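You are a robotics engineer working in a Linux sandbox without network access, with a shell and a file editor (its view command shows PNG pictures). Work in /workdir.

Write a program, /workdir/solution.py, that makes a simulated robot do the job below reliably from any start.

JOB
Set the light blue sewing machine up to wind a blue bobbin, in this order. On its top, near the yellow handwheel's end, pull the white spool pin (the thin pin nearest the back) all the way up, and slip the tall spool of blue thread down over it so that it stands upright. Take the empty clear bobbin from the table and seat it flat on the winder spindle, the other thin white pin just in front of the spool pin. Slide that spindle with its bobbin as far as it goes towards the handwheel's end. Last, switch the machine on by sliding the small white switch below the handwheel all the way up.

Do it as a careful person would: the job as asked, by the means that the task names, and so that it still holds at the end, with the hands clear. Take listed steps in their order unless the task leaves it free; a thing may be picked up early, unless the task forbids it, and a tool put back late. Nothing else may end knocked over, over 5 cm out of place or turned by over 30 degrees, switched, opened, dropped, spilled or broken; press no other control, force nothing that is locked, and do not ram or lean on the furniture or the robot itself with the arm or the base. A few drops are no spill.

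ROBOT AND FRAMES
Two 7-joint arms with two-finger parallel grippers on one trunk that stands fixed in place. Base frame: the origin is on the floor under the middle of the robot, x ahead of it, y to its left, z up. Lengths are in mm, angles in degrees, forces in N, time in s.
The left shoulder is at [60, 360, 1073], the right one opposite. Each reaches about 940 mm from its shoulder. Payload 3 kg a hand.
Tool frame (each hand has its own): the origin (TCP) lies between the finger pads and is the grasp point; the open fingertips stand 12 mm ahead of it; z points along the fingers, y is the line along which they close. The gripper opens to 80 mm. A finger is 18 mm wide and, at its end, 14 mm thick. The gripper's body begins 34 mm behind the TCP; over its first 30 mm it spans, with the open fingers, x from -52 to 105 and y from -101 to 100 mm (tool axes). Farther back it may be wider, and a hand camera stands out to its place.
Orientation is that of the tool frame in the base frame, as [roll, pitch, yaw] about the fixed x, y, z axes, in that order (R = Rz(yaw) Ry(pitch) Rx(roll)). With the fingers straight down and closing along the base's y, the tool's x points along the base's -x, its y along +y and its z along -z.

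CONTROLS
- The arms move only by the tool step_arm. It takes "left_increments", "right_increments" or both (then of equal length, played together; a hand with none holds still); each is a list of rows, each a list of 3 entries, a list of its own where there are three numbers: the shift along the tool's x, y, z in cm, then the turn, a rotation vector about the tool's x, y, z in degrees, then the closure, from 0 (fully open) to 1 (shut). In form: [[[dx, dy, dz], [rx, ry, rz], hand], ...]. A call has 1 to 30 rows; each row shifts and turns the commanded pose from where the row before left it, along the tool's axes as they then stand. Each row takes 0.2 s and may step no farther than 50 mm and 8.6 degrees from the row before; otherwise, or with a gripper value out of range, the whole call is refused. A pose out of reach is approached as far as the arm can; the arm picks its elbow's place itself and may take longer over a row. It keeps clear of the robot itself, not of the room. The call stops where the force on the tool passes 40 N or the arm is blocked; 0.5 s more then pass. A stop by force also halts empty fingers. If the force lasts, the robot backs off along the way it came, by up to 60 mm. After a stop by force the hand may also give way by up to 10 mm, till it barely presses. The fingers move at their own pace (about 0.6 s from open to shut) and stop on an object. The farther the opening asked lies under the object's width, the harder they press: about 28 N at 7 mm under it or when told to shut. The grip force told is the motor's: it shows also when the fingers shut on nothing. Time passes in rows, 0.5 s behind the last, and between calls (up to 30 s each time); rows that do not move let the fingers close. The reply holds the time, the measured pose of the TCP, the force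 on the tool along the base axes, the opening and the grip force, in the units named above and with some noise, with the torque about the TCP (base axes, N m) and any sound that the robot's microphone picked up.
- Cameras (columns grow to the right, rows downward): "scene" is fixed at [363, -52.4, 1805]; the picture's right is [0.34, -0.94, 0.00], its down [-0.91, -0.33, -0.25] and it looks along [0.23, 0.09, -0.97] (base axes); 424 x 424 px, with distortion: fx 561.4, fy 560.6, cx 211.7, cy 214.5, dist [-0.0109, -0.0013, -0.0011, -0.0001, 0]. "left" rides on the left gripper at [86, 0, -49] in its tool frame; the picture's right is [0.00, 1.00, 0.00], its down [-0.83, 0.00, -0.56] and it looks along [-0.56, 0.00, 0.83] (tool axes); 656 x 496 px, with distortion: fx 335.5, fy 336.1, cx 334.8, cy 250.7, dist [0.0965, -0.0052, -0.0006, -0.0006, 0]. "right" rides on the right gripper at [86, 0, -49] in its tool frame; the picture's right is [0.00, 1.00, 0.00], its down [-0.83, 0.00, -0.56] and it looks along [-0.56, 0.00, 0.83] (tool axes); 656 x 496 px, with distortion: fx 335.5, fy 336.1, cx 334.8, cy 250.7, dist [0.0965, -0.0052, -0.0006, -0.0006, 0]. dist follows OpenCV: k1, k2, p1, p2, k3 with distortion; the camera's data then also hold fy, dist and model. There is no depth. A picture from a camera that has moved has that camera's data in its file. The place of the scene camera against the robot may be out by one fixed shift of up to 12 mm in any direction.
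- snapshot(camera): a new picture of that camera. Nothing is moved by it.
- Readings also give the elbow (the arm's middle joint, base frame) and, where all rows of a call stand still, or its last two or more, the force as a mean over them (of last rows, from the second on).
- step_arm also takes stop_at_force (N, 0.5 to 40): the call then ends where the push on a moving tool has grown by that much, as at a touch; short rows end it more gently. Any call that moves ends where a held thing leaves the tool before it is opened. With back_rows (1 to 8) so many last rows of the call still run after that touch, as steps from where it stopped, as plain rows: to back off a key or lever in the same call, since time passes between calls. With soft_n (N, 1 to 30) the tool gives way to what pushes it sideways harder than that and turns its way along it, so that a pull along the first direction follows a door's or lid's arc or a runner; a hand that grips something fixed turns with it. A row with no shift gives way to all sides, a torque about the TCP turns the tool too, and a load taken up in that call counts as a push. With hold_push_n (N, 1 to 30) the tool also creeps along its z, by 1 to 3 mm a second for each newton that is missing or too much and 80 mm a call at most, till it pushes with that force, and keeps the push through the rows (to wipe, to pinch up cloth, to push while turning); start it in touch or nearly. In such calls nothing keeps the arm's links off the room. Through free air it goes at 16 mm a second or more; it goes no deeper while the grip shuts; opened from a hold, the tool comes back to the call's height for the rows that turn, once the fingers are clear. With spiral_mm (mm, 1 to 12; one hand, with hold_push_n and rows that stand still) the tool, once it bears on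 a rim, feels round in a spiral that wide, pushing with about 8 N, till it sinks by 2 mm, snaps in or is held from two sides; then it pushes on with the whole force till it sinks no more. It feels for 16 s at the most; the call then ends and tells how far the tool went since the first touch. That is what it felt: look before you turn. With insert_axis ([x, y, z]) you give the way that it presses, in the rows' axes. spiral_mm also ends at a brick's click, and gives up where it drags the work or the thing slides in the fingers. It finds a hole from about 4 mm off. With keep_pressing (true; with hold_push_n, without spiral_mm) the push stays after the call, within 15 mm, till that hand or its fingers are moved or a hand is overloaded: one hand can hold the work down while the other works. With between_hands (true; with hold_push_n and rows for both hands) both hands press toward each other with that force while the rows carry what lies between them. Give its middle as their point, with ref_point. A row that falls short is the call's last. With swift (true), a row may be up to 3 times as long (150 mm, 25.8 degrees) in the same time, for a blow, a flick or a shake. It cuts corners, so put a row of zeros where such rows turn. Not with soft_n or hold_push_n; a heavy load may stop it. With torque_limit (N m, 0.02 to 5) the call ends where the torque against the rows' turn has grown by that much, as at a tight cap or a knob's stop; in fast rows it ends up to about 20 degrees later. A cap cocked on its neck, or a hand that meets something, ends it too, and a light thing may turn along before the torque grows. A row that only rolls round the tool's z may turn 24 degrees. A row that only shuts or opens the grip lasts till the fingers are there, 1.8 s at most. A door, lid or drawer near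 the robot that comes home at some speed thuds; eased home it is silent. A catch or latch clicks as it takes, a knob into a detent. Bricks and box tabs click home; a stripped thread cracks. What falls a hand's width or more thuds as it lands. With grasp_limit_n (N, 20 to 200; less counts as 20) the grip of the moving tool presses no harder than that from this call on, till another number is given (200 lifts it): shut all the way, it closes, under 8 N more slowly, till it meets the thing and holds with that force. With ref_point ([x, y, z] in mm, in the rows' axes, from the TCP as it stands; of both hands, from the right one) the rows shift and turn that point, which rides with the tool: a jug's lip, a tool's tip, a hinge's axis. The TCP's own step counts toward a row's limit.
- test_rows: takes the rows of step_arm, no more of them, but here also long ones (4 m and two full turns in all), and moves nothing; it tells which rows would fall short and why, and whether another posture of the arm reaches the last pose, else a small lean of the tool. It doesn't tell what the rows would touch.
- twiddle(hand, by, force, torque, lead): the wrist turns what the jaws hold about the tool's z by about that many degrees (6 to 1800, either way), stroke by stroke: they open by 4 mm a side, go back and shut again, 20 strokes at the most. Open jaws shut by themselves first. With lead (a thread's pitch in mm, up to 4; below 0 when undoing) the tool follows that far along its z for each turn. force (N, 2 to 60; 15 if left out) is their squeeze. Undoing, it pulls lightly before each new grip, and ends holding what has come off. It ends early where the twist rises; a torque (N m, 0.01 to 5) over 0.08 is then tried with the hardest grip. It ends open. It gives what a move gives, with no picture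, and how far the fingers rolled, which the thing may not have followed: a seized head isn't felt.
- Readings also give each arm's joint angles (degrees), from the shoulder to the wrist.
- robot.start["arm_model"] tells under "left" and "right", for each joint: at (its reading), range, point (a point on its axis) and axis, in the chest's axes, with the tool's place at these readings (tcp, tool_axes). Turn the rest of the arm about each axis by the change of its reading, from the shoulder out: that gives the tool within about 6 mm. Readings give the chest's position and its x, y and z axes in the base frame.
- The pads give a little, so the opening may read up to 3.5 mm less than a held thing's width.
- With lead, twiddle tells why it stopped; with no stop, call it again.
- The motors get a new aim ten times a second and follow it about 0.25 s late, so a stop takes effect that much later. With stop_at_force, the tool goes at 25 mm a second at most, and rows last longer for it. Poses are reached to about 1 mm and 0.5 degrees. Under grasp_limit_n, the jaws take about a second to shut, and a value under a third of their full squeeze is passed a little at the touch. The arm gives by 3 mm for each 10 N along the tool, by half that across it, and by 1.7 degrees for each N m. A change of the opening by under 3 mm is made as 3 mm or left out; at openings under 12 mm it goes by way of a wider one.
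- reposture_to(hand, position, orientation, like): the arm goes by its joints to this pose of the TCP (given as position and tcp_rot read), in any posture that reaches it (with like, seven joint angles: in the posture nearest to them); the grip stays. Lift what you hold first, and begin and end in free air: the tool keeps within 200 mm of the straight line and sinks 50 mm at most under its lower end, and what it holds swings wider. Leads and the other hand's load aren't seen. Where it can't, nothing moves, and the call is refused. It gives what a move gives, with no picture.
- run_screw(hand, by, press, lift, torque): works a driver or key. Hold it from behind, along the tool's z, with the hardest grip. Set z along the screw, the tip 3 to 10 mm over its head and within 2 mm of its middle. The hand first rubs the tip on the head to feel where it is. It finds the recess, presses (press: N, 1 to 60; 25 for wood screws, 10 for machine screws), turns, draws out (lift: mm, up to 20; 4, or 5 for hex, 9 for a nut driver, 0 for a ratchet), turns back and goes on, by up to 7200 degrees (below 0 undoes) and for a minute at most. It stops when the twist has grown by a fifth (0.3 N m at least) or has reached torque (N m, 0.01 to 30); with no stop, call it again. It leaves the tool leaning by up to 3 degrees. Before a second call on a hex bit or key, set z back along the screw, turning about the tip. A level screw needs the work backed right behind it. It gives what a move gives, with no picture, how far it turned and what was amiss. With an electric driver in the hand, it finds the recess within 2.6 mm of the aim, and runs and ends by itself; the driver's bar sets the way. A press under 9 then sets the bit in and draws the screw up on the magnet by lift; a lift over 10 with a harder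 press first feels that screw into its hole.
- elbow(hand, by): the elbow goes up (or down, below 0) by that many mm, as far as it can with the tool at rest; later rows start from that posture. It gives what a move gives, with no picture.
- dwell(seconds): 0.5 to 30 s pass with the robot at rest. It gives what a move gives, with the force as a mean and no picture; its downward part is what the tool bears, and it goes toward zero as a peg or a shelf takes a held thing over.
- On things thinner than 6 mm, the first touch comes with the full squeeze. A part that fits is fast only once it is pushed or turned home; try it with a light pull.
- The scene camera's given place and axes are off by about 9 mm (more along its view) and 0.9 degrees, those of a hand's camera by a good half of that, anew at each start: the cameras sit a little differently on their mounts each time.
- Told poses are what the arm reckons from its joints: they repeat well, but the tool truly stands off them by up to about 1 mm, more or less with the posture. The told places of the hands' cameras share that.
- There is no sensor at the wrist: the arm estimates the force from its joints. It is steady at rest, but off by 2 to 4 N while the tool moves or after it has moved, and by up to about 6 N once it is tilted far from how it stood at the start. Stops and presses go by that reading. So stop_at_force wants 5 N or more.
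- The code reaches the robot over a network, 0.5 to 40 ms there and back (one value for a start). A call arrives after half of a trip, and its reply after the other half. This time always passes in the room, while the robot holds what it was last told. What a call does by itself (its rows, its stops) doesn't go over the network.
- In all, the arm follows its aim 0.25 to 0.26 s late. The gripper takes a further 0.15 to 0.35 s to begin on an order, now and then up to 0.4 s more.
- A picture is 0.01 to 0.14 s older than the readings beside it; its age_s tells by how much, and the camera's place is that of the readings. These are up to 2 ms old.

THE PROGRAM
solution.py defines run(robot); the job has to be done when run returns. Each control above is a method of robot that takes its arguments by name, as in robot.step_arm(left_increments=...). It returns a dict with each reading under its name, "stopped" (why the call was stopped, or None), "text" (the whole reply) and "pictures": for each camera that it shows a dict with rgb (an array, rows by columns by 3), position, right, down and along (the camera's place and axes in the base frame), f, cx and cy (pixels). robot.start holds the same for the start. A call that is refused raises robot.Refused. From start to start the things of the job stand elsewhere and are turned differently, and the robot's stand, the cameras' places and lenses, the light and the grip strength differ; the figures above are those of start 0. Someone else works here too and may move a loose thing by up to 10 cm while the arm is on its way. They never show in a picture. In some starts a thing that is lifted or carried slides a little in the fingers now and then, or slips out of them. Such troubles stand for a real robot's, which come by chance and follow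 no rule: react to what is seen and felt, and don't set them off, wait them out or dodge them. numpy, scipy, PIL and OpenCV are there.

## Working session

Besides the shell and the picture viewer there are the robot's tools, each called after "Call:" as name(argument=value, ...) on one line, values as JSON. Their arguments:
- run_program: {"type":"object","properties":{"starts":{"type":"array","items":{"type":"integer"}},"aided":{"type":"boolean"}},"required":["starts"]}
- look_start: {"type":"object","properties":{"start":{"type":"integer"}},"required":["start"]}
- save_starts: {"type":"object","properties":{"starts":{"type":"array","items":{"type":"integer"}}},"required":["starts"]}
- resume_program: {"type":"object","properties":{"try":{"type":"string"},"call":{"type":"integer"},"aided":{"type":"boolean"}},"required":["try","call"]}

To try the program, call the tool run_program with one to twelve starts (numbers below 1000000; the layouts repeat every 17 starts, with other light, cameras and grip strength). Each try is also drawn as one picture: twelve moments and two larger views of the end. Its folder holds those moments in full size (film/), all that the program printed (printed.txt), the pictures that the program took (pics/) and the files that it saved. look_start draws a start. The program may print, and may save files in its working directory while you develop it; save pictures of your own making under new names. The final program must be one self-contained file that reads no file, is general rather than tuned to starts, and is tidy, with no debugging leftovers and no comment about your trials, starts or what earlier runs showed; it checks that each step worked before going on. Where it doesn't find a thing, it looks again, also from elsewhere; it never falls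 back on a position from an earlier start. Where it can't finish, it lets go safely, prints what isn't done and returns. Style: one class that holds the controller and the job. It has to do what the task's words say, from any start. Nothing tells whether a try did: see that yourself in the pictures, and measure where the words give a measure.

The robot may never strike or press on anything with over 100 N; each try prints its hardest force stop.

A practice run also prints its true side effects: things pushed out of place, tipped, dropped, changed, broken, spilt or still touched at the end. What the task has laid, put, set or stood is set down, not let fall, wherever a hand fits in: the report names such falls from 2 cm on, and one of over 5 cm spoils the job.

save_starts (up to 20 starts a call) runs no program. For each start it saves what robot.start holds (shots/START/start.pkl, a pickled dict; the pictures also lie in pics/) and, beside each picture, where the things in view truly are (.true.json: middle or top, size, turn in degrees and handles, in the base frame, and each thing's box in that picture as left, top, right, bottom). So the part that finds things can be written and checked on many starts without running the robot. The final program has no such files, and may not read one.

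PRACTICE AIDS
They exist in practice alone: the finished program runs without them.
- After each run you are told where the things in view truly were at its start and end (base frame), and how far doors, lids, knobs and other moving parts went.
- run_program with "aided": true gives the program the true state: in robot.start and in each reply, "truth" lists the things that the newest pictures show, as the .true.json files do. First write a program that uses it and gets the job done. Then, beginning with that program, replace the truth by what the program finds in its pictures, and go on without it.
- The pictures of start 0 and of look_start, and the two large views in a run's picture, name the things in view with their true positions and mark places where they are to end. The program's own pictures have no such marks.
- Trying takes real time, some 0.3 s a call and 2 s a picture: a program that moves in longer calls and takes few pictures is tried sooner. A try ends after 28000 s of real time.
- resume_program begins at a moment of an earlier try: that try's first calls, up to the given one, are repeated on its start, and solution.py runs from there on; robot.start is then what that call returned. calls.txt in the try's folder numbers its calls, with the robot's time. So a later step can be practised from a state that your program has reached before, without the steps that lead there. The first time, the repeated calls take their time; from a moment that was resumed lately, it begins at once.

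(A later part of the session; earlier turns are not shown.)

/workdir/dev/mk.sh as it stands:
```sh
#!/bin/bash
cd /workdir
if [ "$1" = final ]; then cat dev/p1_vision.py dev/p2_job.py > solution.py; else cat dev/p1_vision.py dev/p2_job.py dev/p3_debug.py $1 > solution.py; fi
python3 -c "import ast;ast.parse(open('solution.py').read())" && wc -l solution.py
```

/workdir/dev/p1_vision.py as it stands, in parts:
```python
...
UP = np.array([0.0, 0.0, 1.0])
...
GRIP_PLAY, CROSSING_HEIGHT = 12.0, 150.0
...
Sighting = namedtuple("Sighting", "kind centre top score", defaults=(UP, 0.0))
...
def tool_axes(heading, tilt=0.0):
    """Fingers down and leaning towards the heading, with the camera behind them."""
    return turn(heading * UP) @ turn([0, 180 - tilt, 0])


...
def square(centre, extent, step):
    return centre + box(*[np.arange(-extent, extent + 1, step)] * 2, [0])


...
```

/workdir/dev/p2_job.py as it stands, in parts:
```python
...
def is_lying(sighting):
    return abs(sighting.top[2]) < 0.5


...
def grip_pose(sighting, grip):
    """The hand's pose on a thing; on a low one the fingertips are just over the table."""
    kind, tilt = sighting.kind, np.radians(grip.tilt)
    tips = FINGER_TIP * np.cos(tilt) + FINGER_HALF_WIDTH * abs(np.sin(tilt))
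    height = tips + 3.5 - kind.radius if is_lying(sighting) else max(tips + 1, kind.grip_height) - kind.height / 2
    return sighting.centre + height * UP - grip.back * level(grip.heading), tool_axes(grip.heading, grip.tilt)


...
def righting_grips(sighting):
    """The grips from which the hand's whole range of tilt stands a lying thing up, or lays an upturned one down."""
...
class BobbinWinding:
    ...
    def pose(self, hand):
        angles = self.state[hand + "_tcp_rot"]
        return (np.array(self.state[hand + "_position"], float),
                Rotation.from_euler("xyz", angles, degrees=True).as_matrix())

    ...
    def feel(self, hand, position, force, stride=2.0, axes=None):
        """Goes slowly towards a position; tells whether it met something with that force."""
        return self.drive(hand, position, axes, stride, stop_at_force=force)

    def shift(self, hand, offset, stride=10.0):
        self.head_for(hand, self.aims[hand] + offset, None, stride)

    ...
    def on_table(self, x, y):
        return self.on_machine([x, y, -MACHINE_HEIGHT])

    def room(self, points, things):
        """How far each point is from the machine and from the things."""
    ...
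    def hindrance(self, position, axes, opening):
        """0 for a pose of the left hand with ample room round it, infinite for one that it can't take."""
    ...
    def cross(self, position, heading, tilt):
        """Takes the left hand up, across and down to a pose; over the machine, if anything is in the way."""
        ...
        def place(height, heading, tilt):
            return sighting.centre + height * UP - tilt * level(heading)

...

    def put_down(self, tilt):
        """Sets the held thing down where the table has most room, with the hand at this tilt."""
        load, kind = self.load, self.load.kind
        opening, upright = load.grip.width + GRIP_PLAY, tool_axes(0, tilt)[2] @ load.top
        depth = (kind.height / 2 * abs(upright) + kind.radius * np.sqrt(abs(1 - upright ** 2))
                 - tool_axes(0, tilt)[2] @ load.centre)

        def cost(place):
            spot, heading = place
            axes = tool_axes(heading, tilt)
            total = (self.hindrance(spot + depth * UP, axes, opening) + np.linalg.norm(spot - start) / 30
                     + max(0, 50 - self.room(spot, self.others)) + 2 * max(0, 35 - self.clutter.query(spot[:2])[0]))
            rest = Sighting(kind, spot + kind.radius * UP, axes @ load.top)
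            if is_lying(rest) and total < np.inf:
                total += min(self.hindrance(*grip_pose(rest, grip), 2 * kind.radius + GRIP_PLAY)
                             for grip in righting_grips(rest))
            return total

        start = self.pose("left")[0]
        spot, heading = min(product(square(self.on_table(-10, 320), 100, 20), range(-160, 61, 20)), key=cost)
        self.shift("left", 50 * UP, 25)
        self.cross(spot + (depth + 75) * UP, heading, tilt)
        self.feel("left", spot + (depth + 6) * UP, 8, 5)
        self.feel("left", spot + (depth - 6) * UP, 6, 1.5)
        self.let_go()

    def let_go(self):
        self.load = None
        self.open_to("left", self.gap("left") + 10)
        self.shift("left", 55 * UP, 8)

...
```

```bash
cd /workdir; python3 - <<'E'
p2=open('dev/p2_job.py').read()
def rep(s,a,b):
    assert s.count(a)==1,(a,s.count(a)); return s.replace(a,b)
a=p2.index('    def put_down(self, tilt):'); b=p2.index('    def let_go(self):')
p2=p2[:a]+'''    def put_down(self, tilt):
        """Sets the held thing down where the table has most room, with the hand at this tilt."""
        load, kind, start = self.load, self.load.kind, self.pose("left")[0]
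        upright = tool_axes(0, tilt)[2] @ load.top
        height = kind.height / 2 * abs(upright) + kind.radius * np.sqrt(abs(1 - upright ** 2))

        def pose_at(spot, heading):
            axes = tool_axes(heading, tilt)
            return spot + height * UP - axes @ load.centre, axes

        def cost(place):
            spot, (position, axes) = place[0], pose_at(*place)
            total = (self.hindrance(position, axes, load.grip.width + GRIP_PLAY) + np.linalg.norm(spot - start) / 30
                     + max(0, 50 - self.room(spot, self.others)) + 2 * max(0, 35 - self.clutter.query(spot[:2])[0]))
            rest = Sighting(kind, spot + height * UP, axes @ load.top)
            if is_lying(rest) and total < np.inf:
                total += min(self.hindrance(*grip_pose(rest, grip), 2 * kind.radius + GRIP_PLAY)
                             for grip in righting_grips(rest))
            return total

        spot, heading = min(product(square(self.on_table(-10, 320), 100, 20), range(-160, 61, 20)), key=cost)
        position, _ = pose_at(spot, heading)
        self.shift("left", 50 * UP, 25)
        self.cross(position + 75 * UP, heading, tilt)
        self.feel("left", position + 6 * UP, 8, 5)
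        self.feel("left", position - 6 * UP, 6, 1.5)
        self.let_go()

'''+p2[b:]
open('dev/p2_job.py','w').write(p2)
E
dev/mk.sh; awk 'length>120' dev/p1_vision.py dev/p2_job.py; grep -c . runs/026_start*/printed.txt; grep -h "measure_load" runs/026_start{23,24,27,29,30,31,33,34,35,36}/debug.txt | awk '{print $6}' | sort -n | sed -n '1p;$p'; for r in runs/026_*; do echo -n "$(basename $r): "; grep -c "foot empty" $r/debug.txt; done | tr '\n' ' '
```

```text
1424 solution.py
runs/026_start23/printed.txt:0
runs/026_start24/printed.txt:0
runs/026_start25/printed.txt:1
runs/026_start27/printed.txt:0
runs/026_start29/printed.txt:0
runs/026_start30/printed.txt:0
runs/026_start31/printed.txt:0
runs/026_start32/printed.txt:6
runs/026_start33/printed.txt:0
runs/026_start34/printed.txt:0
runs/026_start35/printed.txt:0
runs/026_start36/printed.txt:0
-0.81
21.63
026_start23: 4 026_start24: 6 026_start25: 4 026_start27: 5 026_start29: 4 026_start30: 5 026_start31: 4 026_start32: 0 026_start33: 4 026_start34: 4 026_start35: 4 026_start36: 4 
```

Call:
run_program(starts=[37,38,39,40,41,42,43,44,45,46,47,48])

```text
start 37: the program ran to its end; ended at 228 s after 162 calls; force stops 0; side effects: none; picture: runs/028_start37/film.png
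truly, at the start (base frame, mm): spool pin middle [650.0, -167.0, 978.0], slid to -0.0 (shut 0.0, open 32.0); thread spool middle [618.0, 111.0, 772.0], turned -97.0 degrees; spool pin seat top [650.0, -167.0, 986.0], turned -180.0 degrees; empty bobbin middle [768.0, 159.0, 756.0], turned -176.0 degrees; winder spindle seat top [630.0, -144.0, 990.0], turned -180.0 degrees; power switch middle [587.0, -109.0, 853.0], slid to -0.0 (shut 0.0, open 10.0); winder spindle middle [630.0, -144.0, 995.0], turned to -0.0 degrees (shut 0.0, open 360.0); handwheel middle [580.0, -137.0, 940.0], turned to -0.0 degrees (shut 0.0, open 360.0); stitch dial middle [726.0, -80.0, 947.0], turned to 40.0 degrees (shut 0.0, open 280.0); sewing machine middle [727.0, -137.0, 875.0], turned -180.0 degrees; reverse lever middle [645.0, -87.0, 851.0], slid to -0.0 (shut 0.0, open 12.0); power plug middle [580.0, -157.0, 802.0], turned -90.0 degrees; pedal plug middle [582.0, -115.0, 809.0], turned -90.0 degrees; tension dial middle [783.0, -96.0, 954.0], turned to 80.0 degrees (shut 0.0, open 160.0); pedal cord middle [466.0, -178.0, 753.0]
truly, at the end (base frame, mm): thread spool middle [650.0, -167.0, 1008.0], turned -116.0 degrees; spool pin seat top [650.0, -167.0, 986.0], turned -180.0 degrees; empty bobbin middle [623.0, -144.0, 996.0], turned -129.0 degrees; winder spindle seat top [624.0, -144.0, 990.0], turned -180.0 degrees; power switch middle [587.0, -109.0, 863.0], slid to 10.0 (shut 0.0, open 10.0); winder spindle middle [624.0, -144.0, 995.0], turned to -9.7 degrees (shut 0.0, open 360.0); handwheel middle [580.0, -137.0, 940.0], turned to -0.0 degrees (shut 0.0, open 360.0); dotted cotton patch middle [698.0, 286.0, 751.0], its own corners [[761.0, 374.0, 751.0], [633.0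, 368.0, 751.0], [638.0, 201.0, 751.0], [765.0, 208.0, 752.0]], 100% lying open
truly, parts that move: spool pin slides from 0 (shut) to 32 (open) mm: -0 at the start, -0 to 32 on the way, 32 at the end; power switch slides from 0 (shut) to 10 (open) mm: -0 at the start, -0 to 10 on the way, 10 at the end; winder spindle turns from 0 (shut) to 360 (open) degrees: -0 at the start, -9.8 to 0.1 on the way, -9.7 at the end; handwheel turns from 0 (shut) to 360 (open) degrees: -0 at the start, -0 to -0 on the way, -0 at the end; stitch dial turns from 0 (shut) to 280 (open) degrees: 40 at the start, 40 to 40 on the way, 40 at the end; reverse lever slides from 0 (shut) to 12 (open) mm: -0 at the start, -0 to -0 on the way, -0 at the end; tension dial turns from 0 (shut) to 160 (open) degrees: 80 at the start, 80 to 80 on the way, 80 at the end; presser foot lever turns from 0 (shut) to 55 (open) degrees: -0 at the start, -0 to -0 on the way, -0 at the end

start 38: the program ran to its end; ended at 466 s after 268 calls; force stops 0; side effects: none; picture: runs/028_start38/film.png
truly, at the start (base frame, mm): spool pin middle [650.0, -167.0, 978.0], slid to -0.0 (shut 0.0, open 32.0); thread spool middle [635.0, 100.0, 772.0], turned 180.0 degrees; spool pin seat top [650.0, -167.0, 986.0], turned 180.0 degrees; empty bobbin middle [754.0, 131.0, 756.0], turned -53.0 degrees; winder spindle seat top [630.0, -144.0, 990.0], turned 180.0 degrees; power switch middle [587.0, -109.0, 853.0], slid to -0.0 (shut 0.0, open 10.0); winder spindle middle [630.0, -144.0, 995.0], turned to -0.0 degrees (shut 0.0, open 360.0); handwheel middle [580.0, -137.0, 940.0], turned to -0.0 degrees (shut 0.0, open 360.0); stitch dial middle [726.0, -81.0, 947.0], turned to 40.0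 degrees (shut 0.0, open 280.0); sewing machine middle [727.0, -137.0, 875.0], turned 180.0 degrees; power plug middle [580.0, -157.0, 802.0], turned -90.0 degrees; pedal plug middle [582.0, -115.0, 809.0], turned -90.0 degrees; reverse lever middle [644.0, -87.0, 851.0], slid to -0.0 (shut 0.0, open 12.0); tension dial middle [783.0, -96.0, 954.0], turned to 80.0 degrees (shut 0.0, open 160.0); pedal cord middle [466.0, -178.0, 753.0]; presser foot lever middle [799.0, -209.0, 885.0], turned to -0.0 degrees (shut 0.0, open 55.0)
truly, at the end (base frame, mm): thread spool middle [649.0, -166.0, 1008.0], turned 84.0 degrees; spool pin seat top [650.0, -167.0, 986.0], turned 180.0 degrees; empty bobbin middle [624.0, -144.0, 996.0], turned 15.0 degrees; winder spindle seat top [624.0, -144.0, 990.0], turned 180.0 degrees; power switch middle [587.0, -109.0, 863.0], slid to 10.0 (shut 0.0, open 10.0); winder spindle middle [624.0, -144.0, 995.0], turned to -2.5 degrees (shut 0.0, open 360.0); handwheel middle [580.0, -137.0, 940.0], turned to -0.0 degrees (shut 0.0, open 360.0); dotted cotton patch middle [698.0, 286.0, 751.0], its own corners [[761.0, 374.0, 751.0], [633.0, 368.0, 751.0], [638.0, 201.0, 751.0], [765.0, 207.0, 752.0]], 100% lying open
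truly, parts that move: spool pin slides from 0 (shut) to 32 (open) mm: -0 at the start, -0 to 32 on the way, 32 at the end; power switch slides from 0 (shut) to 10 (open) mm: -0 at the start, -0 to 10 on the way, 10 at the end; winder spindle turns from 0 (shut) to 360 (open) degrees: -0 at the start, -2.5 to -0 on the way, -2.5 at the end; handwheel turns from 0 (shut) to 360 (open) degrees: -0 at the start, -0 to -0 on the way, -0 at the end; stitch dial turns from 0 (shut) to 280 (open) degrees: 40 at the start, 40 to 40 on the way, 40 at the end; reverse lever slides from 0 (shut) to 12 (open) mm: -0 at the start, -0 to -0 on the way, -0 at the end; tension dial turns from 0 (shut) to 160 (open) degrees: 80 at the start, 80 to 80 on the way, 80 at the end; presser foot lever turns from 0 (shut) to 55 (open) degrees: -0 at the start, -0 to -0 on the way, -0 at the end
63 Setback: the blue spool slipped out

start 39: the program ran to its end; ended at 820 s after 410 calls; force stops 0; side effects: none; picture: runs/028_start39/film.png
truly, at the start (base frame, mm): spool pin middle [700.0, -167.0, 978.0], slid to -0.0 (shut 0.0, open 32.0); thread spool middle [671.0, 109.0, 772.0], turned -144.0 degrees; spool pin seat top [700.0, -167.0, 986.0], turned -180.0 degrees; empty bobbin middle [799.0, 128.0, 756.0], turned 141.0 degrees; winder spindle seat top [680.0, -144.0, 990.0], turned -180.0 degrees; power switch middle [637.0, -109.0, 853.0], slid to -0.0 (shut 0.0, open 10.0); winder spindle middle [680.0, -144.0, 995.0], turned to -0.0 degrees (shut 0.0, open 360.0); handwheel middle [630.0, -137.0, 940.0], turned to -0.0 degrees (shut 0.0, open 360.0); stitch dial middle [776.0, -80.0, 947.0], turned to 40.0 degrees (shut 0.0, open 280.0); sewing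 machine middle [777.0, -137.0, 875.0], turned -180.0 degrees; tension dial middle [833.0, -96.0, 954.0], turned to 80.0 degrees (shut 0.0, open 160.0); reverse lever middle [695.0, -87.0, 851.0], slid to -0.0 (shut 0.0, open 12.0); power plug middle [630.0, -157.0, 802.0], turned -90.0 degrees; pedal plug middle [632.0, -115.0, 809.0], turned -90.0 degrees
truly, at the end (base frame, mm): spool pin middle [700.0, -167.0, 1010.0], slid to 32.0 (shut 0.0, open 32.0); thread spool middle [701.0, -167.0, 1008.0], turned 123.0 degrees; spool pin seat top [700.0, -167.0, 986.0], turned -180.0 degrees; empty bobbin middle [674.0, -144.0, 996.0], turned 102.0 degrees; winder spindle seat top [674.0, -144.0, 990.0], turned -180.0 degrees; power switch middle [637.0, -109.0, 863.0], slid to 10.0 (shut 0.0, open 10.0); winder spindle middle [674.0, -144.0, 995.0], turned to 1.0 degrees (shut 0.0, open 360.0); handwheel middle [630.0, -137.0, 940.0], turned to 0.0 degrees (shut 0.0, open 360.0); dotted cotton patch middle [748.0, 286.0, 751.0], its own corners [[811.0, 374.0, 751.0], [683.0, 368.0, 751.0], [688.0, 201.0, 751.0], [815.0, 208.0, 752.0]], 100% lying open; denim patch middle [577.0, 297.0, 751.0], its own corners [[649.0, 368.0, 751.0], [532.0, 383.0, 753.0], [508.0, 227.0, 751.0], [625.0, 213.0, 751.0]], 100% lying open; thread spool middle [625.0, 140.0, 772.0], turned 179.0 degrees
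truly, parts that move: spool pin slides from 0 (shut) to 32 (open) mm: -0 at the start, -0 to 32 on the way, 32 at the end; power switch slides from 0 (shut) to 10 (open) mm: -0 at the start, -0 to 10 on the way, 10 at the end; winder spindle turns from 0 (shut) to 360 (open) degrees: -0 at the start, -0.2 to 1.2 on the way, 1 at the end; handwheel turns from 0 (shut) to 360 (open) degrees: -0 at the start, -0 to -0 on the way, 0 at the end; stitch dial turns from 0 (shut) to 280 (open) degrees: 40 at the start, 40 to 40 on the way, 40 at the end; tension dial turns from 0 (shut) to 160 (open) degrees: 80 at the start, 80 to 80 on the way, 80 at the end; reverse lever slides from 0 (shut) to 12 (open) mm: -0 at the start, -0 to -0 on the way, -0 at the end; presser foot lever turns from 0 (shut) to 55 (open) degrees: -0 at the start, -0 to -0 on the way, -0 at the end
63 Setback: the blue spool slipped out
87 Setback: the blue spool slipped out
169 Setback: the blue spool slipped out
323 Setback: the empty bobbin slipped out

start 40: the program ran to its end; ended at 216 s after 155 calls; force stops 0; side effects: none; picture: runs/028_start40/film.png
truly, at the start (base frame, mm): spool pin middle [650.0, -117.0, 978.0], slid to -0.0 (shut 0.0, open 32.0); thread spool middle [635.0, 150.0, 772.0], turned 180.0 degrees; spool pin seat top [650.0, -117.0, 986.0], turned 180.0 degrees; empty bobbin middle [742.0, 214.0, 756.0], turned 108.0 degrees; winder spindle seat top [630.0, -94.0, 990.0], turned 180.0 degrees; power switch middle [587.0, -59.0, 853.0], slid to -0.0 (shut 0.0, open 10.0); winder spindle middle [630.0, -94.0, 995.0], turned to -0.0 degrees (shut 0.0, open 360.0); handwheel middle [580.0, -87.0, 940.0], turned to -0.0 degrees (shut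 0.0, open 360.0); stitch dial middle [726.0, -31.0, 947.0], turned to 40.0 degrees (shut 0.0, open 280.0); sewing machine middle [727.0, -87.0, 875.0], turned 180.0 degrees; power plug middle [580.0, -107.0, 802.0], turned -90.0 degrees; pedal plug middle [582.0, -65.0, 809.0], turned -90.0 degrees; reverse lever middle [644.0, -37.0, 851.0], slid to -0.0 (shut 0.0, open 12.0); tension dial middle [783.0, -46.0, 954.0], turned to 80.0 degrees (shut 0.0, open 160.0); thread spool middle [575.0, 190.0, 772.0], turned 180.0 degrees; pedal cord middle [466.0, -128.0, 753.0]
truly, at the end (base frame, mm): spool pin middle [650.0, -117.0, 1010.0], slid to 32.0 (shut 0.0, open 32.0); thread spool middle [650.0, -118.0, 1008.0], turned 168.0 degrees; spool pin seat top [650.0, -117.0, 986.0], turned 180.0 degrees; empty bobbin middle [625.0, -94.0, 996.0], turned 143.0 degrees; winder spindle seat top [624.0, -94.0, 990.0], turned 180.0 degrees; power switch middle [587.0, -59.0, 863.0], slid to 10.0 (shut 0.0, open 10.0); winder spindle middle [624.0, -94.0, 995.0], turned to -6.8 degrees (shut 0.0, open 360.0); handwheel middle [580.0, -87.0, 940.0], turned to -0.0 degrees (shut 0.0, open 360.0); stitch dial middle [726.0, -31.0, 947.0], turned to 40.0 degrees (shut 0.0, open 280.0); dotted cotton patch middle [698.0, 336.0, 751.0], its own corners [[761.0, 424.0, 751.0], [633.0, 418.0, 751.0], [638.0, 251.0, 751.0], [765.0, 257.0, 752.0]], 100% lying open; thread spool middle [575.0, 190.0, 772.0], turned 180.0 degrees; tension dial middle [783.0, -46.0, 954.0], turned to 80.0 degrees (shut 0.0, open 160.0)
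truly, parts that move: spool pin slides from 0 (shut) to 32 (open) mm: -0 at the start, -0 to 32 on the way, 32 at the end; power switch slides from 0 (shut) to 10 (open) mm: -0 at the start, -0 to 10 on the way, 10 at the end; winder spindle turns from 0 (shut) to 360 (open) degrees: -0 at the start, -6.9 to -0 on the way, -6.8 at the end; handwheel turns from 0 (shut) to 360 (open) degrees: -0 at the start, -0 to -0 on the way, -0 at the end; stitch dial turns from 0 (shut) to 280 (open) degrees: 40 at the start, 40 to 40 on the way, 40 at the end; reverse lever slides from 0 (shut) to 12 (open) mm: -0 at the start, -0 to -0 on the way, -0 at the end; tension dial turns from 0 (shut) to 160 (open) degrees: 80 at the start, 80 to 80 on the way, 80 at the end; presser foot lever turns from 0 (shut) to 55 (open) degrees: -0 at the start, -0 to -0 on the way, -0 at the end

start 41: the program ran to its end; ended at 222 s after 156 calls; force stops 0; side effects: none; picture: runs/028_start41/film.png
truly, at the start (base frame, mm): spool pin middle [650.0, -167.0, 978.0], slid to -0.0 (shut 0.0, open 32.0); thread spool middle [635.0, 100.0, 772.0], turned 180.0 degrees; spool pin seat top [650.0, -167.0, 986.0], turned 180.0 degrees; empty bobbin middle [740.0, 127.0, 756.0], turned -10.0 degrees; winder spindle seat top [630.0, -144.0, 990.0], turned 180.0 degrees; power switch middle [587.0, -109.0, 853.0], slid to -0.0 (shut 0.0, open 10.0); winder spindle middle [630.0, -144.0, 995.0], turned to -0.0 degrees (shut 0.0, open 360.0); handwheel middle [580.0, -137.0, 940.0], turned to -0.0 degrees (shut 0.0, open 360.0); stitch dial middle [726.0, -81.0, 947.0], turned to 40.0 degrees (shut 0.0, open 280.0); sewing machine middle [727.0, -137.0, 875.0],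 turned 180.0 degrees; tension dial middle [783.0, -96.0, 954.0], turned to 80.0 degrees (shut 0.0, open 160.0); reverse lever middle [644.0, -87.0, 851.0], slid to -0.0 (shut 0.0, open 12.0); power plug middle [580.0, -157.0, 802.0], turned -90.0 degrees; presser foot lever middle [799.0, -209.0, 885.0], turned to -0.0 degrees (shut 0.0, open 55.0); pedal plug middle [582.0, -115.0, 809.0], turned -90.0 degrees
truly, at the end (base frame, mm): thread spool middle [650.0, -167.0, 1008.0], turned 169.0 degrees; spool pin seat top [650.0, -167.0, 986.0], turned 180.0 degrees; empty bobbin middle [624.0, -144.0, 996.0], turned 53.0 degrees; winder spindle seat top [624.0, -144.0, 990.0], turned 180.0 degrees; power switch middle [587.0, -109.0, 863.0], slid to 10.0 (shut 0.0, open 10.0); winder spindle middle [624.0, -144.0, 995.0], turned to -6.4 degrees (shut 0.0, open 360.0); handwheel middle [580.0, -137.0, 940.0], turned to -0.0 degrees (shut 0.0, open 360.0); dotted cotton patch middle [698.0, 286.0, 751.0], its own corners [[761.0, 374.0, 751.0], [633.0, 368.0, 751.0], [638.0, 201.0, 751.0], [765.0, 207.0, 752.0]], 100% lying open
truly, parts that move: spool pin slides from 0 (shut) to 32 (open) mm: -0 at the start, -0 to 32 on the way, 32 at the end; power switch slides from 0 (shut) to 10 (open) mm: -0 at the start, -0 to 10 on the way, 10 at the end; winder spindle turns from 0 (shut) to 360 (open) degrees: -0 at the start, -6.5 to -0 on the way, -6.4 at the end; handwheel turns from 0 (shut) to 360 (open) degrees: -0 at the start, -0 to -0 on the way, -0 at the end; stitch dial turns from 0 (shut) to 280 (open) degrees: 40 at the start, 40 to 40 on the way, 40 at the end; tension dial turns from 0 (shut) to 160 (open) degrees: 80 at the start, 80 to 80 on the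 way, 80 at the end; reverse lever slides from 0 (shut) to 12 (open) mm: -0 at the start, -0 to -0 on the way, -0 at the end; presser foot lever turns from 0 (shut) to 55 (open) degrees: -0 at the start, -0 to -0 on the way, -0 at the end

start 42: the program ran to its end; ended at 219 s after 156 calls; force stops 0; side effects: none; picture: runs/028_start42/film.png
truly, at the start (base frame, mm): spool pin middle [650.0, -117.0, 978.0], slid to -0.0 (shut 0.0, open 32.0); thread spool middle [635.0, 150.0, 772.0], turned -180.0 degrees; spool pin seat top [650.0, -117.0, 986.0], turned -180.0 degrees; empty bobbin middle [765.0, 199.0, 756.0], turned 158.0 degrees; winder spindle seat top [630.0, -94.0, 990.0], turned -180.0 degrees; power switch middle [587.0, -59.0, 853.0], slid to -0.0 (shut 0.0, open 10.0); winder spindle middle [630.0, -94.0, 995.0], turned to -0.0 degrees (shut 0.0, open 360.0); stitch dial middle [726.0, -30.0, 947.0], turned to 40.0 degrees (shut 0.0, open 280.0); handwheel middle [580.0, -87.0, 940.0], turned to -0.0 degrees (shut 0.0, open 360.0); tension dial middle [783.0, -46.0, 954.0], turned to 80.0 degrees (shut 0.0, open 160.0); reverse lever middle [645.0, -37.0, 851.0], slid to -0.0 (shut 0.0, open 12.0); sewing machine middle [727.0, -87.0, 875.0], turned -180.0 degrees; thread spool middle [700.0, 125.0, 772.0], turned -180.0 degrees; thread spool middle [575.0, 190.0, 772.0], turned 180.0 degrees
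truly, at the end (base frame, mm): thread spool middle [649.0, -116.0, 1008.0], turned 167.0 degrees; spool pin seat top [650.0, -117.0, 986.0], turned 180.0 degrees; empty bobbin middle [625.0, -94.0, 996.0], turned 138.0 degrees; winder spindle seat top [624.0, -94.0, 990.0], turned 180.0 degrees; power switch middle [587.0, -59.0, 863.0], slid to 10.0 (shut 0.0, open 10.0); winder spindle middle [624.0, -94.0, 995.0], turned to -3.3 degrees (shut 0.0, open 360.0); handwheel middle [580.0, -87.0, 940.0], turned to 0.0 degrees (shut 0.0, open 360.0); stitch dial middle [726.0, -30.0, 947.0], turned to 40.0 degrees (shut 0.0, open 280.0); dotted cotton patch middle [698.0, 336.0, 751.0], its own corners [[761.0, 424.0, 751.0], [633.0, 418.0, 751.0], [638.0, 251.0, 751.0], [765.0, 258.0, 752.0]], 100% lying open; thread spool middle [575.0, 190.0, 772.0], turned 180.0 degrees
truly, parts that move: spool pin slides from 0 (shut) to 32 (open) mm: -0 at the start, -0 to 32 on the way, 32 at the end; power switch slides from 0 (shut) to 10 (open) mm: -0 at the start, -0 to 10 on the way, 10 at the end; winder spindle turns from 0 (shut) to 360 (open) degrees: -0 at the start, -5.9 to -0 on the way, -3.3 at the end; stitch dial turns from 0 (shut) to 280 (open) degrees: 40 at the start, 40 to 40 on the way, 40 at the end; handwheel turns from 0 (shut) to 360 (open) degrees: -0 at the start, -0 to -0 on the way, 0 at the end; tension dial turns from 0 (shut) to 160 (open) degrees: 80 at the start, 80 to 80 on the way, 80 at the end; reverse lever slides from 0 (shut) to 12 (open) mm: -0 at the start, -0 to -0 on the way, -0 at the end; presser foot lever turns from 0 (shut) to 55 (open) degrees: -0 at the start, -0 to -0 on the way, -0 at the end

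start 43: the program ran to its end; ended at 220 s after 156 calls; force stops 0; side effects: none; picture: runs/028_start43/film.png
truly, at the start (base frame, mm): spool pin middle [650.0, -167.0, 978.0], slid to -0.0 (shut 0.0, open 32.0); thread spool middle [635.0, 100.0, 772.0], turned -180.0 degrees; spool pin seat top [650.0, -167.0, 986.0], turned -180.0 degrees; empty bobbin middle [767.0, 130.0, 756.0], turned -74.0 degrees; winder spindle seat top [630.0, -144.0, 990.0], turned -180.0 degrees; power switch middle [587.0, -109.0, 853.0], slid to -0.0 (shut 0.0, open 10.0); winder spindle middle [630.0, -144.0, 995.0], turned to -0.0 degrees (shut 0.0, open 360.0); handwheel middle [580.0, -137.0, 940.0], turned to -0.0 degrees (shut 0.0, open 360.0); stitch dial middle [726.0, -80.0, 947.0], turned to 40.0 degrees (shut 0.0, open 280.0); tension dial middle [783.0, -96.0, 954.0], turned to 80.0 degrees (shut 0.0, open 160.0); sewing machine middle [727.0, -137.0, 875.0], turned -180.0 degrees
truly, at the end (base frame, mm): thread spool middle [650.0, -166.0, 1008.0], turned 168.0 degrees; spool pin seat top [650.0, -167.0, 986.0], turned 180.0 degrees; empty bobbin middle [624.0, -144.0, 996.0], turned -7.0 degrees; winder spindle seat top [624.0, -144.0, 990.0], turned 180.0 degrees; power switch middle [587.0, -109.0, 863.0], slid to 10.0 (shut 0.0, open 10.0); winder spindle middle [624.0, -144.0, 995.0], turned to 1.4 degrees (shut 0.0, open 360.0); handwheel middle [580.0, -137.0, 940.0], turned to 0.0 degrees (shut 0.0, open 360.0); dotted cotton patch middle [698.0, 286.0, 751.0], its own corners [[761.0, 374.0, 751.0], [633.0, 368.0, 751.0], [638.0, 201.0, 751.0], [765.0, 208.0, 752.0]], 100% lying open
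truly, parts that move: spool pin slides from 0 (shut) to 32 (open) mm: -0 at the start, -0 to 32 on the way, 31.9 at the end; power switch slides from 0 (shut) to 10 (open) mm: -0 at the start, -0 to 10 on the way, 10 at the end; winder spindle turns from 0 (shut) to 360 (open) degrees: -0 at the start, -0.1 to 1.5 on the way, 1.4 at the end; handwheel turns from 0 (shut) to 360 (open) degrees: -0 at the start, -0 to -0 on the way, 0 at the end; stitch dial turns from 0 (shut) to 280 (open) degrees: 40 at the start, 40 to 40 on the way, 40 at the end; tension dial turns from 0 (shut) to 160 (open) degrees: 80 at the start, 80 to 80 on the way, 80 at the end; reverse lever slides from 0 (shut) to 12 (open) mm: -0 at the start, -0 to -0 on the way, -0 at the end; presser foot lever turns from 0 (shut) to 55 (open) degrees: -0 at the start, -0 to -0 on the way, -0 at the end

start 44: the program ran to its end; ended at 391 s after 258 calls; force stops 0; side effects: none; picture: runs/028_start44/film.png
truly, at the start (base frame, mm): spool pin middle [650.0, -167.0, 978.0], slid to -0.0 (shut 0.0, open 32.0); thread spool middle [635.0, 100.0, 772.0], turned -180.0 degrees; spool pin seat top [650.0, -167.0, 986.0], turned -180.0 degrees; empty bobbin middle [773.0, 131.0, 756.0], turned -98.0 degrees; winder spindle seat top [630.0, -144.0, 990.0], turned -180.0 degrees; power switch middle [587.0, -109.0, 853.0], slid to -0.0 (shut 0.0, open 10.0); winder spindle middle [630.0, -144.0, 995.0], turned to -0.0 degrees (shut 0.0, open 360.0); handwheel middle [580.0, -137.0, 940.0], turned to -0.0 degrees (shut 0.0, open 360.0); stitch dial middle [726.0, -80.0, 947.0], turned to 40.0 degrees (shut 0.0, open 280.0); sewing machine middle [727.0, -137.0, 875.0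], turned -180.0 degrees; tension dial middle [783.0, -96.0, 954.0], turned to 80.0 degrees (shut 0.0, open 160.0); presser foot lever middle [799.0, -209.0, 885.0], turned to -0.0 degrees (shut 0.0, open 55.0); reverse lever middle [645.0, -87.0, 851.0], slid to -0.0 (shut 0.0, open 12.0); power plug middle [580.0, -157.0, 802.0], turned -90.0 degrees; pedal plug middle [582.0, -115.0, 809.0], turned -90.0 degrees
truly, at the end (base frame, mm): thread spool middle [649.0, -167.0, 1008.0], turned -58.0 degrees; spool pin seat top [650.0, -167.0, 986.0], turned 180.0 degrees; empty bobbin middle [624.0, -144.0, 996.0], turned -55.0 degrees; winder spindle seat top [624.0, -144.0, 990.0], turned 180.0 degrees; power switch middle [587.0, -109.0, 863.0], slid to 10.0 (shut 0.0, open 10.0); winder spindle middle [624.0, -144.0, 995.0], turned to -0.3 degrees (shut 0.0, open 360.0); handwheel middle [580.0, -137.0, 940.0], turned to 0.0 degrees (shut 0.0, open 360.0); dotted cotton patch middle [698.0, 286.0, 751.0], its own corners [[761.0, 374.0, 751.0], [633.0, 368.0, 751.0], [638.0, 201.0, 751.0], [765.0, 208.0, 752.0]], 100% lying open
truly, parts that move: spool pin slides from 0 (shut) to 32 (open) mm: -0 at the start, -0 to 32 on the way, 32 at the end; power switch slides from 0 (shut) to 10 (open) mm: -0 at the start, -0 to 10 on the way, 10 at the end; winder spindle turns from 0 (shut) to 360 (open) degrees: -0 at the start, -0.3 to 0.9 on the way, -0.3 at the end; handwheel turns from 0 (shut) to 360 (open) degrees: -0 at the start, -0 to -0 on the way, 0 at the end; stitch dial turns from 0 (shut) to 280 (open) degrees: 40 at the start, 40 to 40 on the way, 40 at the end; tension dial turns from 0 (shut) to 160 (open) degrees: 80 at the start, 80 to 80 on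 the way, 80 at the end; presser foot lever turns from 0 (shut) to 55 (open) degrees: -0 at the start, -0 to -0 on the way, -0 at the end; reverse lever slides from 0 (shut) to 12 (open) mm: -0 at the start, -0 to -0 on the way, -0 at the end
110 Setback: the spool pushed the pin down

start 45: the program ran to its end; ended at 216 s after 157 calls; force stops 0; side effects: none; picture: runs/028_start45/film.png
truly, at the start (base frame, mm): spool pin middle [700.0, -117.0, 978.0], slid to -0.0 (shut 0.0, open 32.0); thread spool middle [675.0, 148.0, 772.0], turned 102.0 degrees; spool pin seat top [700.0, -117.0, 986.0], turned -180.0 degrees; empty bobbin middle [811.0, 205.0, 756.0], turned -19.0 degrees; winder spindle seat top [680.0, -94.0, 990.0], turned -180.0 degrees; power switch middle [637.0, -59.0, 853.0], slid to -0.0 (shut 0.0, open 10.0); winder spindle middle [680.0, -94.0, 995.0], turned to -0.0 degrees (shut 0.0, open 360.0); stitch dial middle [776.0, -30.0, 947.0], turned to 40.0 degrees (shut 0.0, open 280.0); handwheel middle [630.0, -87.0, 940.0], turned to -0.0 degrees (shut 0.0, open 360.0); tension dial middle [833.0, -46.0, 954.0], turned to 80.0 degrees (shut 0.0, open 160.0); reverse lever middle [695.0, -37.0, 851.0], slid to -0.0 (shut 0.0, open 12.0); thread spool middle [625.0, 190.0, 772.0], turned 180.0 degrees; sewing machine middle [777.0, -87.0, 875.0], turned -180.0 degrees; thread spool middle [750.0, 125.0, 772.0], turned -180.0 degrees; pedal tread middle [559.0, 67.0, 772.0], turned to -0.0 degrees (shut 0.0, open 7.0); power plug middle [630.0, -107.0, 802.0], turned -90.0 degrees
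truly, at the end (base frame, mm): thread spool middle [700.0, -117.0, 1008.0], turned 86.0 degrees; spool pin seat top [700.0, -117.0, 986.0], turned 180.0 degrees; empty bobbin middle [674.0, -94.0, 996.0], turned -35.0 degrees; winder spindle seat top [674.0, -94.0, 990.0], turned 180.0 degrees; power switch middle [637.0, -59.0, 863.0], slid to 10.0 (shut 0.0, open 10.0); winder spindle middle [674.0, -94.0, 995.0], turned to -9.3 degrees (shut 0.0, open 360.0); handwheel middle [630.0, -87.0, 940.0], turned to -0.0 degrees (shut 0.0, open 360.0); thread spool middle [625.0, 190.0, 772.0], turned 180.0 degrees; stitch dial middle [776.0, -30.0, 947.0], turned to 40.0 degrees (shut 0.0, open 280.0); dotted cotton patch middle [748.0, 336.0, 751.0], its own corners [[811.0, 424.0, 751.0], [683.0, 418.0, 751.0], [688.0, 251.0, 751.0], [815.0, 258.0, 752.0]], 100% lying open; denim patch middle [577.0, 347.0, 751.0], its own corners [[649.0, 418.0, 751.0], [532.0, 433.0, 753.0], [508.0, 277.0, 751.0], [625.0, 263.0, 751.0]], 100% lying open
truly, parts that move: spool pin slides from 0 (shut) to 32 (open) mm: -0 at the start, -0 to 32 on the way, 32 at the end; power switch slides from 0 (shut) to 10 (open) mm: -0 at the start, -0 to 10 on the way, 10 at the end; winder spindle turns from 0 (shut) to 360 (open) degrees: -0 at the start, -10 to 0.1 on the way, -9.3 at the end; stitch dial turns from 0 (shut) to 280 (open) degrees: 40 at the start, 40 to 40 on the way, 40 at the end; handwheel turns from 0 (shut) to 360 (open) degrees: -0 at the start, -0 to -0 on the way, -0 at the end; tension dial turns from 0 (shut) to 160 (open) degrees: 80 at the start, 80 to 80 on the way, 80 at the end; reverse lever slides from 0 (shut) to 12 (open) mm: -0 at the start, -0 to -0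 on the way, -0 at the end; pedal tread turns from 0 (shut) to 7 (open) degrees: -0 at the start, -0 to -0 on the way, -0 at the end

start 46: the program ran to its end; ended at 237 s after 165 calls; force stops 0; side effects: none; picture: runs/028_start46/film.png
truly, at the start (base frame, mm): spool pin middle [650.0, -117.0, 978.0], slid to -0.0 (shut 0.0, open 32.0); thread spool middle [651.0, 145.0, 772.0], turned 153.0 degrees; spool pin seat top [650.0, -117.0, 986.0], turned 180.0 degrees; empty bobbin middle [755.0, 200.0, 756.0], turned 180.0 degrees; winder spindle seat top [630.0, -94.0, 990.0], turned 180.0 degrees; power switch middle [587.0, -59.0, 853.0], slid to -0.0 (shut 0.0, open 10.0); winder spindle middle [630.0, -94.0, 995.0], turned to -0.0 degrees (shut 0.0, open 360.0); handwheel middle [580.0, -87.0, 940.0], turned to -0.0 degrees (shut 0.0, open 360.0); stitch dial middle [726.0, -31.0, 947.0], turned to 40.0 degrees (shut 0.0, open 280.0); tension dial middle [783.0, -46.0, 954.0], turned to 80.0 degrees (shut 0.0, open 160.0); sewing machine middle [727.0, -87.0, 875.0], turned 180.0 degrees; thread spool middle [575.0, 190.0, 772.0], turned 180.0 degrees; reverse lever middle [644.0, -37.0, 851.0], slid to -0.0 (shut 0.0, open 12.0)
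truly, at the end (base frame, mm): thread spool middle [650.0, -117.0, 1008.0], turned 137.0 degrees; spool pin seat top [650.0, -117.0, 986.0], turned 180.0 degrees; empty bobbin middle [624.0, -94.0, 996.0], turned -164.0 degrees; winder spindle seat top [624.0, -94.0, 990.0], turned 180.0 degrees; power switch middle [587.0, -59.0, 863.0], slid to 10.0 (shut 0.0, open 10.0); winder spindle middle [624.0, -94.0, 995.0], turned to -4.4 degrees (shut 0.0, open 360.0); handwheel middle [580.0, -87.0, 940.0], turned to 0.0 degrees (shut 0.0, open 360.0); stitch dial middle [726.0, -31.0, 947.0], turned to 40.0 degrees (shut 0.0, open 280.0); dotted cotton patch middle [698.0, 336.0, 751.0], its own corners [[761.0, 424.0, 751.0], [633.0, 418.0, 751.0], [638.0, 251.0, 751.0], [765.0, 257.0, 752.0]], 100% lying open; thread spool middle [575.0, 190.0, 772.0], turned 180.0 degrees; tension dial middle [783.0, -46.0, 954.0], turned to 80.0 degrees (shut 0.0, open 160.0)
truly, parts that move: spool pin slides from 0 (shut) to 32 (open) mm: -0 at the start, -0 to 32 on the way, 32 at the end; power switch slides from 0 (shut) to 10 (open) mm: -0 at the start, -0 to 10 on the way, 10 at the end; winder spindle turns from 0 (shut) to 360 (open) degrees: -0 at the start, -4.4 to -0 on the way, -4.4 at the end; handwheel turns from 0 (shut) to 360 (open) degrees: -0 at the start, -0 to -0 on the way, 0 at the end; stitch dial turns from 0 (shut) to 280 (open) degrees: 40 at the start, 40 to 40 on the way, 40 at the end; tension dial turns from 0 (shut) to 160 (open) degrees: 80 at the start, 80 to 80 on the way, 80 at the end; reverse lever slides from 0 (shut) to 12 (open) mm: -0 at the start, -0 to -0 on the way, -0 at the end; presser foot lever turns from 0 (shut) to 55 (open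) degrees: -0 at the start, -0 to -0 on the way, -0 at the end

start 47: the program ran to its end; ended at 221 s after 156 calls; force stops 0; side effects: none; picture: runs/028_start47/film.png
truly, at the start (base frame, mm): spool pin middle [650.0, -217.0, 978.0], slid to -0.0 (shut 0.0, open 32.0); thread spool middle [628.0, 70.0, 772.0], turned 57.0 degrees; spool pin seat top [650.0, -217.0, 986.0], turned -180.0 degrees; empty bobbin middle [775.0, 85.0, 756.0], turned 36.0 degrees; winder spindle seat top [630.0, -194.0, 990.0], turned -180.0 degrees; power switch middle [587.0, -159.0, 853.0], slid to -0.0 (shut 0.0, open 10.0); winder spindle middle [630.0, -194.0, 995.0], turned to -0.0 degrees (shut 0.0, open 360.0); handwheel middle [580.0, -187.0, 940.0], turned to -0.0 degrees (shut 0.0, open 360.0); stitch dial middle [726.0, -130.0, 947.0], turned to 40.0 degrees (shut 0.0, open 280.0); thread spool middle [575.0, 90.0, 772.0], turned 180.0 degrees; tension dial middle [783.0, -146.0, 954.0], turned to 80.0 degrees (shut 0.0, open 160.0); reverse lever middle [645.0, -137.0, 851.0], slid to -0.0 (shut 0.0, open 12.0); pedal tread middle [509.0, -33.0, 772.0], turned to -0.0 degrees (shut 0.0, open 7.0); thread spool middle [700.0, 25.0, 772.0], turned -180.0 degrees; power plug middle [580.0, -207.0, 802.0], turned -90.0 degrees; sewing machine middle [727.0, -187.0, 875.0], turned -180.0 degrees
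truly, at the end (base frame, mm): spool pin middle [650.0, -217.0, 1010.0], slid to 31.9 (shut 0.0, open 32.0); thread spool middle [649.0, -217.0, 1008.0], turned -167.0 degrees; spool pin seat top [650.0, -217.0, 986.0], turned -180.0 degrees; empty bobbin middle [624.0, -194.0, 996.0], turned 95.0 degrees; winder spindle seat top [624.0, -194.0, 990.0], turned -180.0 degrees; power switch middle [587.0, -159.0, 863.0], slid to 10.0 (shut 0.0, open 10.0); winder spindle middle [624.0, -194.0, 995.0], turned to -1.3 degrees (shut 0.0, open 360.0); handwheel middle [580.0, -187.0, 940.0], turned to -0.0 degrees (shut 0.0, open 360.0); dotted cotton patch middle [698.0, 236.0, 751.0], its own corners [[761.0, 324.0, 751.0], [633.0, 318.0, 751.0], [638.0, 151.0, 751.0], [765.0, 158.0, 752.0]], 100% lying open; button middle [700.0, 410.0, 752.0], turned -20.0 degrees; stitch dial middle [726.0, -130.0, 947.0], turned to 40.0 degrees (shut 0.0, open 280.0); power plug middle [580.0, -207.0, 802.0], turned -90.0 degrees; lint roller drum middle [620.0, 496.0, 775.0], turned to 0.0 degrees (shut 0.0, open 360.0); button middle [640.0, 440.0, 752.0], turned -60.0 degrees; button middle [580.0, 410.0, 752.0], turned 180.0 degrees; sewing machine middle [727.0, -187.0, 875.0], turned -180.0 degrees
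truly, parts that move: spool pin slides from 0 (shut) to 32 (open) mm: -0 at the start, -0 to 32 on the way, 31.9 at the end; power switch slides from 0 (shut) to 10 (open) mm: -0 at the start, -0 to 10 on the way, 10 at the end; winder spindle turns from 0 (shut) to 360 (open) degrees: -0 at the start, -1.3 to 1.4 on the way, -1.3 at the end; handwheel turns from 0 (shut) to 360 (open) degrees: -0 at the start, -0 to -0 on the way, -0 at the end; stitch dial turns from 0 (shut) to 280 (open) degrees: 40 at the start, 40 to 40 on the way, 40 at the end; tension dial turns from 0 (shut) to 160 (open) degrees: 80 at the start, 80 to 80 on the way, 80 at the end; reverse lever slides from 0 (shut) to 12 (open) mm: -0 at the start, -0 to -0 on the way, -0 at the end; pedal tread turns from 0 (shut) to 7 (open) degrees: -0 at the start, -0 to -0 on the way, -0 at the end

start 48: the program ran to its end; ended at 218 s after 157 calls; force stops 0; side effects: none; picture: runs/028_start48/film.png
truly, at the start (base frame, mm): spool pin middle [650.0, -167.0, 978.0], slid to -0.0 (shut 0.0, open 32.0); thread spool middle [635.0, 100.0, 772.0], turned -180.0 degrees; spool pin seat top [650.0, -167.0, 986.0], turned -180.0 degrees; empty bobbin middle [763.0, 130.0, 756.0], turned 142.0 degrees; winder spindle seat top [630.0, -144.0, 990.0], turned -180.0 degrees; power switch middle [587.0, -109.0, 853.0], slid to -0.0 (shut 0.0, open 10.0); winder spindle middle [630.0, -144.0, 995.0], turned to -0.0 degrees (shut 0.0, open 360.0); handwheel middle [580.0, -137.0, 940.0], turned to -0.0 degrees (shut 0.0, open 360.0); stitch dial middle [726.0, -80.0, 947.0], turned to 40.0 degrees (shut 0.0, open 280.0); sewing machine middle [727.0, -137.0, 875.0], turned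 -180.0 degrees; tension dial middle [783.0, -96.0, 954.0], turned to 80.0 degrees (shut 0.0, open 160.0); presser foot lever middle [799.0, -209.0, 885.0], turned to -0.0 degrees (shut 0.0, open 55.0); power plug middle [580.0, -157.0, 802.0], turned -90.0 degrees; reverse lever middle [645.0, -87.0, 851.0], slid to -0.0 (shut 0.0, open 12.0); pedal plug middle [582.0, -115.0, 809.0], turned -90.0 degrees; presser foot middle [800.0, -162.0, 843.0], slid to -0.0 (shut 0.0, open 8.0)
truly, at the end (base frame, mm): thread spool middle [650.0, -168.0, 1008.0], turned 166.0 degrees; spool pin seat top [650.0, -167.0, 986.0], turned -180.0 degrees; empty bobbin middle [624.0, -145.0, 996.0], turned -153.0 degrees; winder spindle seat top [624.0, -144.0, 990.0], turned -180.0 degrees; power switch middle [587.0, -109.0, 863.0], slid to 10.0 (shut 0.0, open 10.0); winder spindle middle [624.0, -144.0, 995.0], turned to -4.0 degrees (shut 0.0, open 360.0); handwheel middle [580.0, -137.0, 940.0], turned to -0.0 degrees (shut 0.0, open 360.0); dotted cotton patch middle [698.0, 286.0, 751.0], its own corners [[761.0, 374.0, 751.0], [633.0, 368.0, 751.0], [638.0, 201.0, 751.0], [765.0, 208.0, 752.0]], 100% lying open
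truly, parts that move: spool pin slides from 0 (shut) to 32 (open) mm: -0 at the start, -0 to 32 on the way, 32 at the end; power switch slides from 0 (shut) to 10 (open) mm: -0 at the start, -0 to 10 on the way, 10 at the end; winder spindle turns from 0 (shut) to 360 (open) degrees: -0 at the start, -4 to 0.9 on the way, -4 at the end; handwheel turns from 0 (shut) to 360 (open) degrees: -0 at the start, -0 to -0 on the way, -0 at the end; stitch dial turns from 0 (shut) to 280 (open) degrees: 40 at the start, 40 to 40 on the way, 40 at the end; tension dial turns from 0 (shut) to 160 (open) degrees: 80 at the start, 80 to 80 on the way, 80 at the end; presser foot lever turns from 0 (shut) to 55 (open) degrees: -0 at the start, -0 to -0 on the way, -0 at the end; reverse lever slides from 0 (shut) to 12 (open) mm: -0 at the start, -0 to -0 on the way, -0 at the end
```

```bash
cd /workdir; grep -nE "measure_load|foot blue|check_pin|feel left|EVENT|grasp |Setback|top_parts|measure_machine" runs/028_start44/debug.txt | sed -E 's/ +/ /g' | cut -c1-150 | sed -n 6,44p; grep -H "measure_load" runs/02[68]*/debug.txt | grep -v "fit " | awk '$6>3 || $6<-1' | sed -E 's/ +/ /g' | cut -c1-110
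```

```text
28: 56 71.3 grasp b(635,100,772 0.85) Grip(h-20 t10 b0 w26) -> False 
36: 69 95.8 feel left [580.75 81.44 857.81] 10 5 h70/t10.0 -> False | at [580.4, 81.9, 857.0] F [0.1, -0.2, 2.3] gap 38.2 
39: 72 99.8 feel left [581.61 83.4 812.74] 8 4 h70/t10.0 -> False | at [581.0, 83.2, 812.0] F [-0.5, -1.0, 1.5] gap 38.2 
41: 75 102.9 feel left [581.71 83.35 785.82] 8 4 h70/t10.0 -> False | at [581.7, 83.6, 786.4] F [-0.3, -0.9, 2.3] gap 38.2 
42: 76 104.4 feel left [581.71 83.35 777.82] 8 2 h70/t10.0 -> False | at [582.1, 83.5, 777.0] F [-0.6, -2.4, 2.2] gap 38.2 
44: 78 106.6 grasp b(581,81,772 0.85) Grip(h70 t10 b0 w26) -> True 
45: fit measure_load pic 80 [ 0.1 -0.33 0.52] 0.67
46: 80 107.6 measure_load view80 -> 0.52 centre [ 1.18 -0.33 5.58] top [-0.18 -0. -0.98] cpu 1.0
48: fit measure_load pic 84 [-0.8 -0.16 1.27] 0.75
49: 84 116.9 measure_load view84 -> 1.27 centre [ 2.2 -0.16 6.16] top [-0.18 -0. -0.98] 
50: fit measure_machine pic 84 [ 649.32 -167.31 986.12 -0.1 0.09 -0.05] 0.65
51: 85 120.0 feel left [ 650.29 -167.79 1063.87] 8 4 h-35/t10.2 -> False | at [649.7, -167.5, 1063.4] F [0.0, -0.7, 1.1] gap 23.8 
52: foot blue spool [-0.6 -0.1 48.82]
53: fit measure_load pic 87 [-0.53 -0.06 0.9 ] 0.75
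54: 87 121.1 measure_load view87 -> 0.90 centre [ 1.87 -0.06 5.84] top [-0.18 -0. -0.98] 
55: fit measure_machine pic 87 [ 649.55 -167.25 986.24 -0.16 0.17 -0.08] 0.55
56: 88 123.2 feel left [ 650.24 -167.66 1060.32] 6 1.50 h-35/t10.2 -> False | at [649.4, -167.7, 1060.6] F [1.1, -1.2, 0.6] gap 23.8 
57: foot blue spool [-0.62 -0.51 46.27]
58: 89 124.9 feel left [ 650.24 -167.66 1052.32] 6 1.50 h-35/t10.2 -> False | at [649.3, -167.8, 1053.1] F [0.9, -1.4, 2.2] gap 23.8 
59: foot blue spool [-0.84 -0.51 38.78]
60: 90 127.2 feel left [ 650.24 -167.66 1040.32] 6 1.50 h-35/t10.2 -> False | at [649.9, -168.4, 1041.5] F [-0.1, -1.1, 1.6] gap 23.8 
61: foot blue spool [ 0.05 -1.04 27.18]
62: 91 129.5 feel left [ 650.24 -167.66 1028.32] 6 1.50 h-35/t10.2 -> False | at [651.1, -168.7, 1028.2] F [-0.2, -0.5, 2.2] gap 23.8 
63: foot blue spool [ 1.35 -0.36 13.87]
64: 92 131.6 feel left [ 650.24 -167.66 1017.32] 6 1.50 h-35/t10.2 -> False | at [650.3, -168.2, 1017.7] F [0.5, -0.7, 2.3] gap 23.8 
65: foot blue spool [ 0.41 -0.41 3.37]
66: 93 132.9 feel left [ 650.24 -167.66 1012.32] 6 1.50 h-35/t10.2 -> False | at [650.4, -168.2, 1013.2] F [1.4, 0.4, 3.5] gap 23.8 
67: foot blue spool [ 0.49 -0.35 -1.13]
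70: fit measure_machine pic 99 [ 649.82 -167.29 985.82 -0.02 -0.01 0.02] 0.67
71: 99 138.8 check_pin -> None on True lift 0.0 
74:104 144.8 feel left [ 648.73 -167.37 1049.04] 8 4 h-35/t8.0 -> False | at [649.0, -167.0, 1049.1] F [0.3, 0.3, 1.0] gap 37.8 
76:107 147.9 feel left [ 648.7 -167.22 1021.81] 8 4 h-35/t8.0 -> False | at [648.1, -167.1, 1021.6] F [0.2, -1.0, 1.9] gap 37.8 
77:108 149.2 feel left [ 648.7 -167.22 1013.81] 8 2 h-35/t8.0 -> False | at [649.4, -167.2, 1014.3] F [0.7, -0.9, 1.9] gap 37.8 
79:110 151.4 grasp b(650,-167,1008 0.00) Grip(h-35 t8 b0 w26) -> True 
80:Setback: the spool pushed the pin down
81:115 163.7 feel left [639.3 52.55 853.36] 10 5 h-160/t8.0 -> False | at [639.5, 52.8, 852.6] F [-1.2, -1.3, 1.8] gap 23.8 
83:116 167.0 feel left [639.3 52.55 784.36] 8 5 -> False | at [639.4, 52.8, 784.4] F [0.0, -0.1, 1.3] gap 23.8 
84:117 169.2 feel left [639.3 52.55 772.36] 6 1.50 -> True | at [639.9, 52.3, 778.2] F [0.3, -1.9, 2.5] gap 23.8 stopped in row 8 
88: fit measure_machine pic 124 [ 649.72 -167.44 986.02 -0.02 0.07 -0.07] 0.68
```

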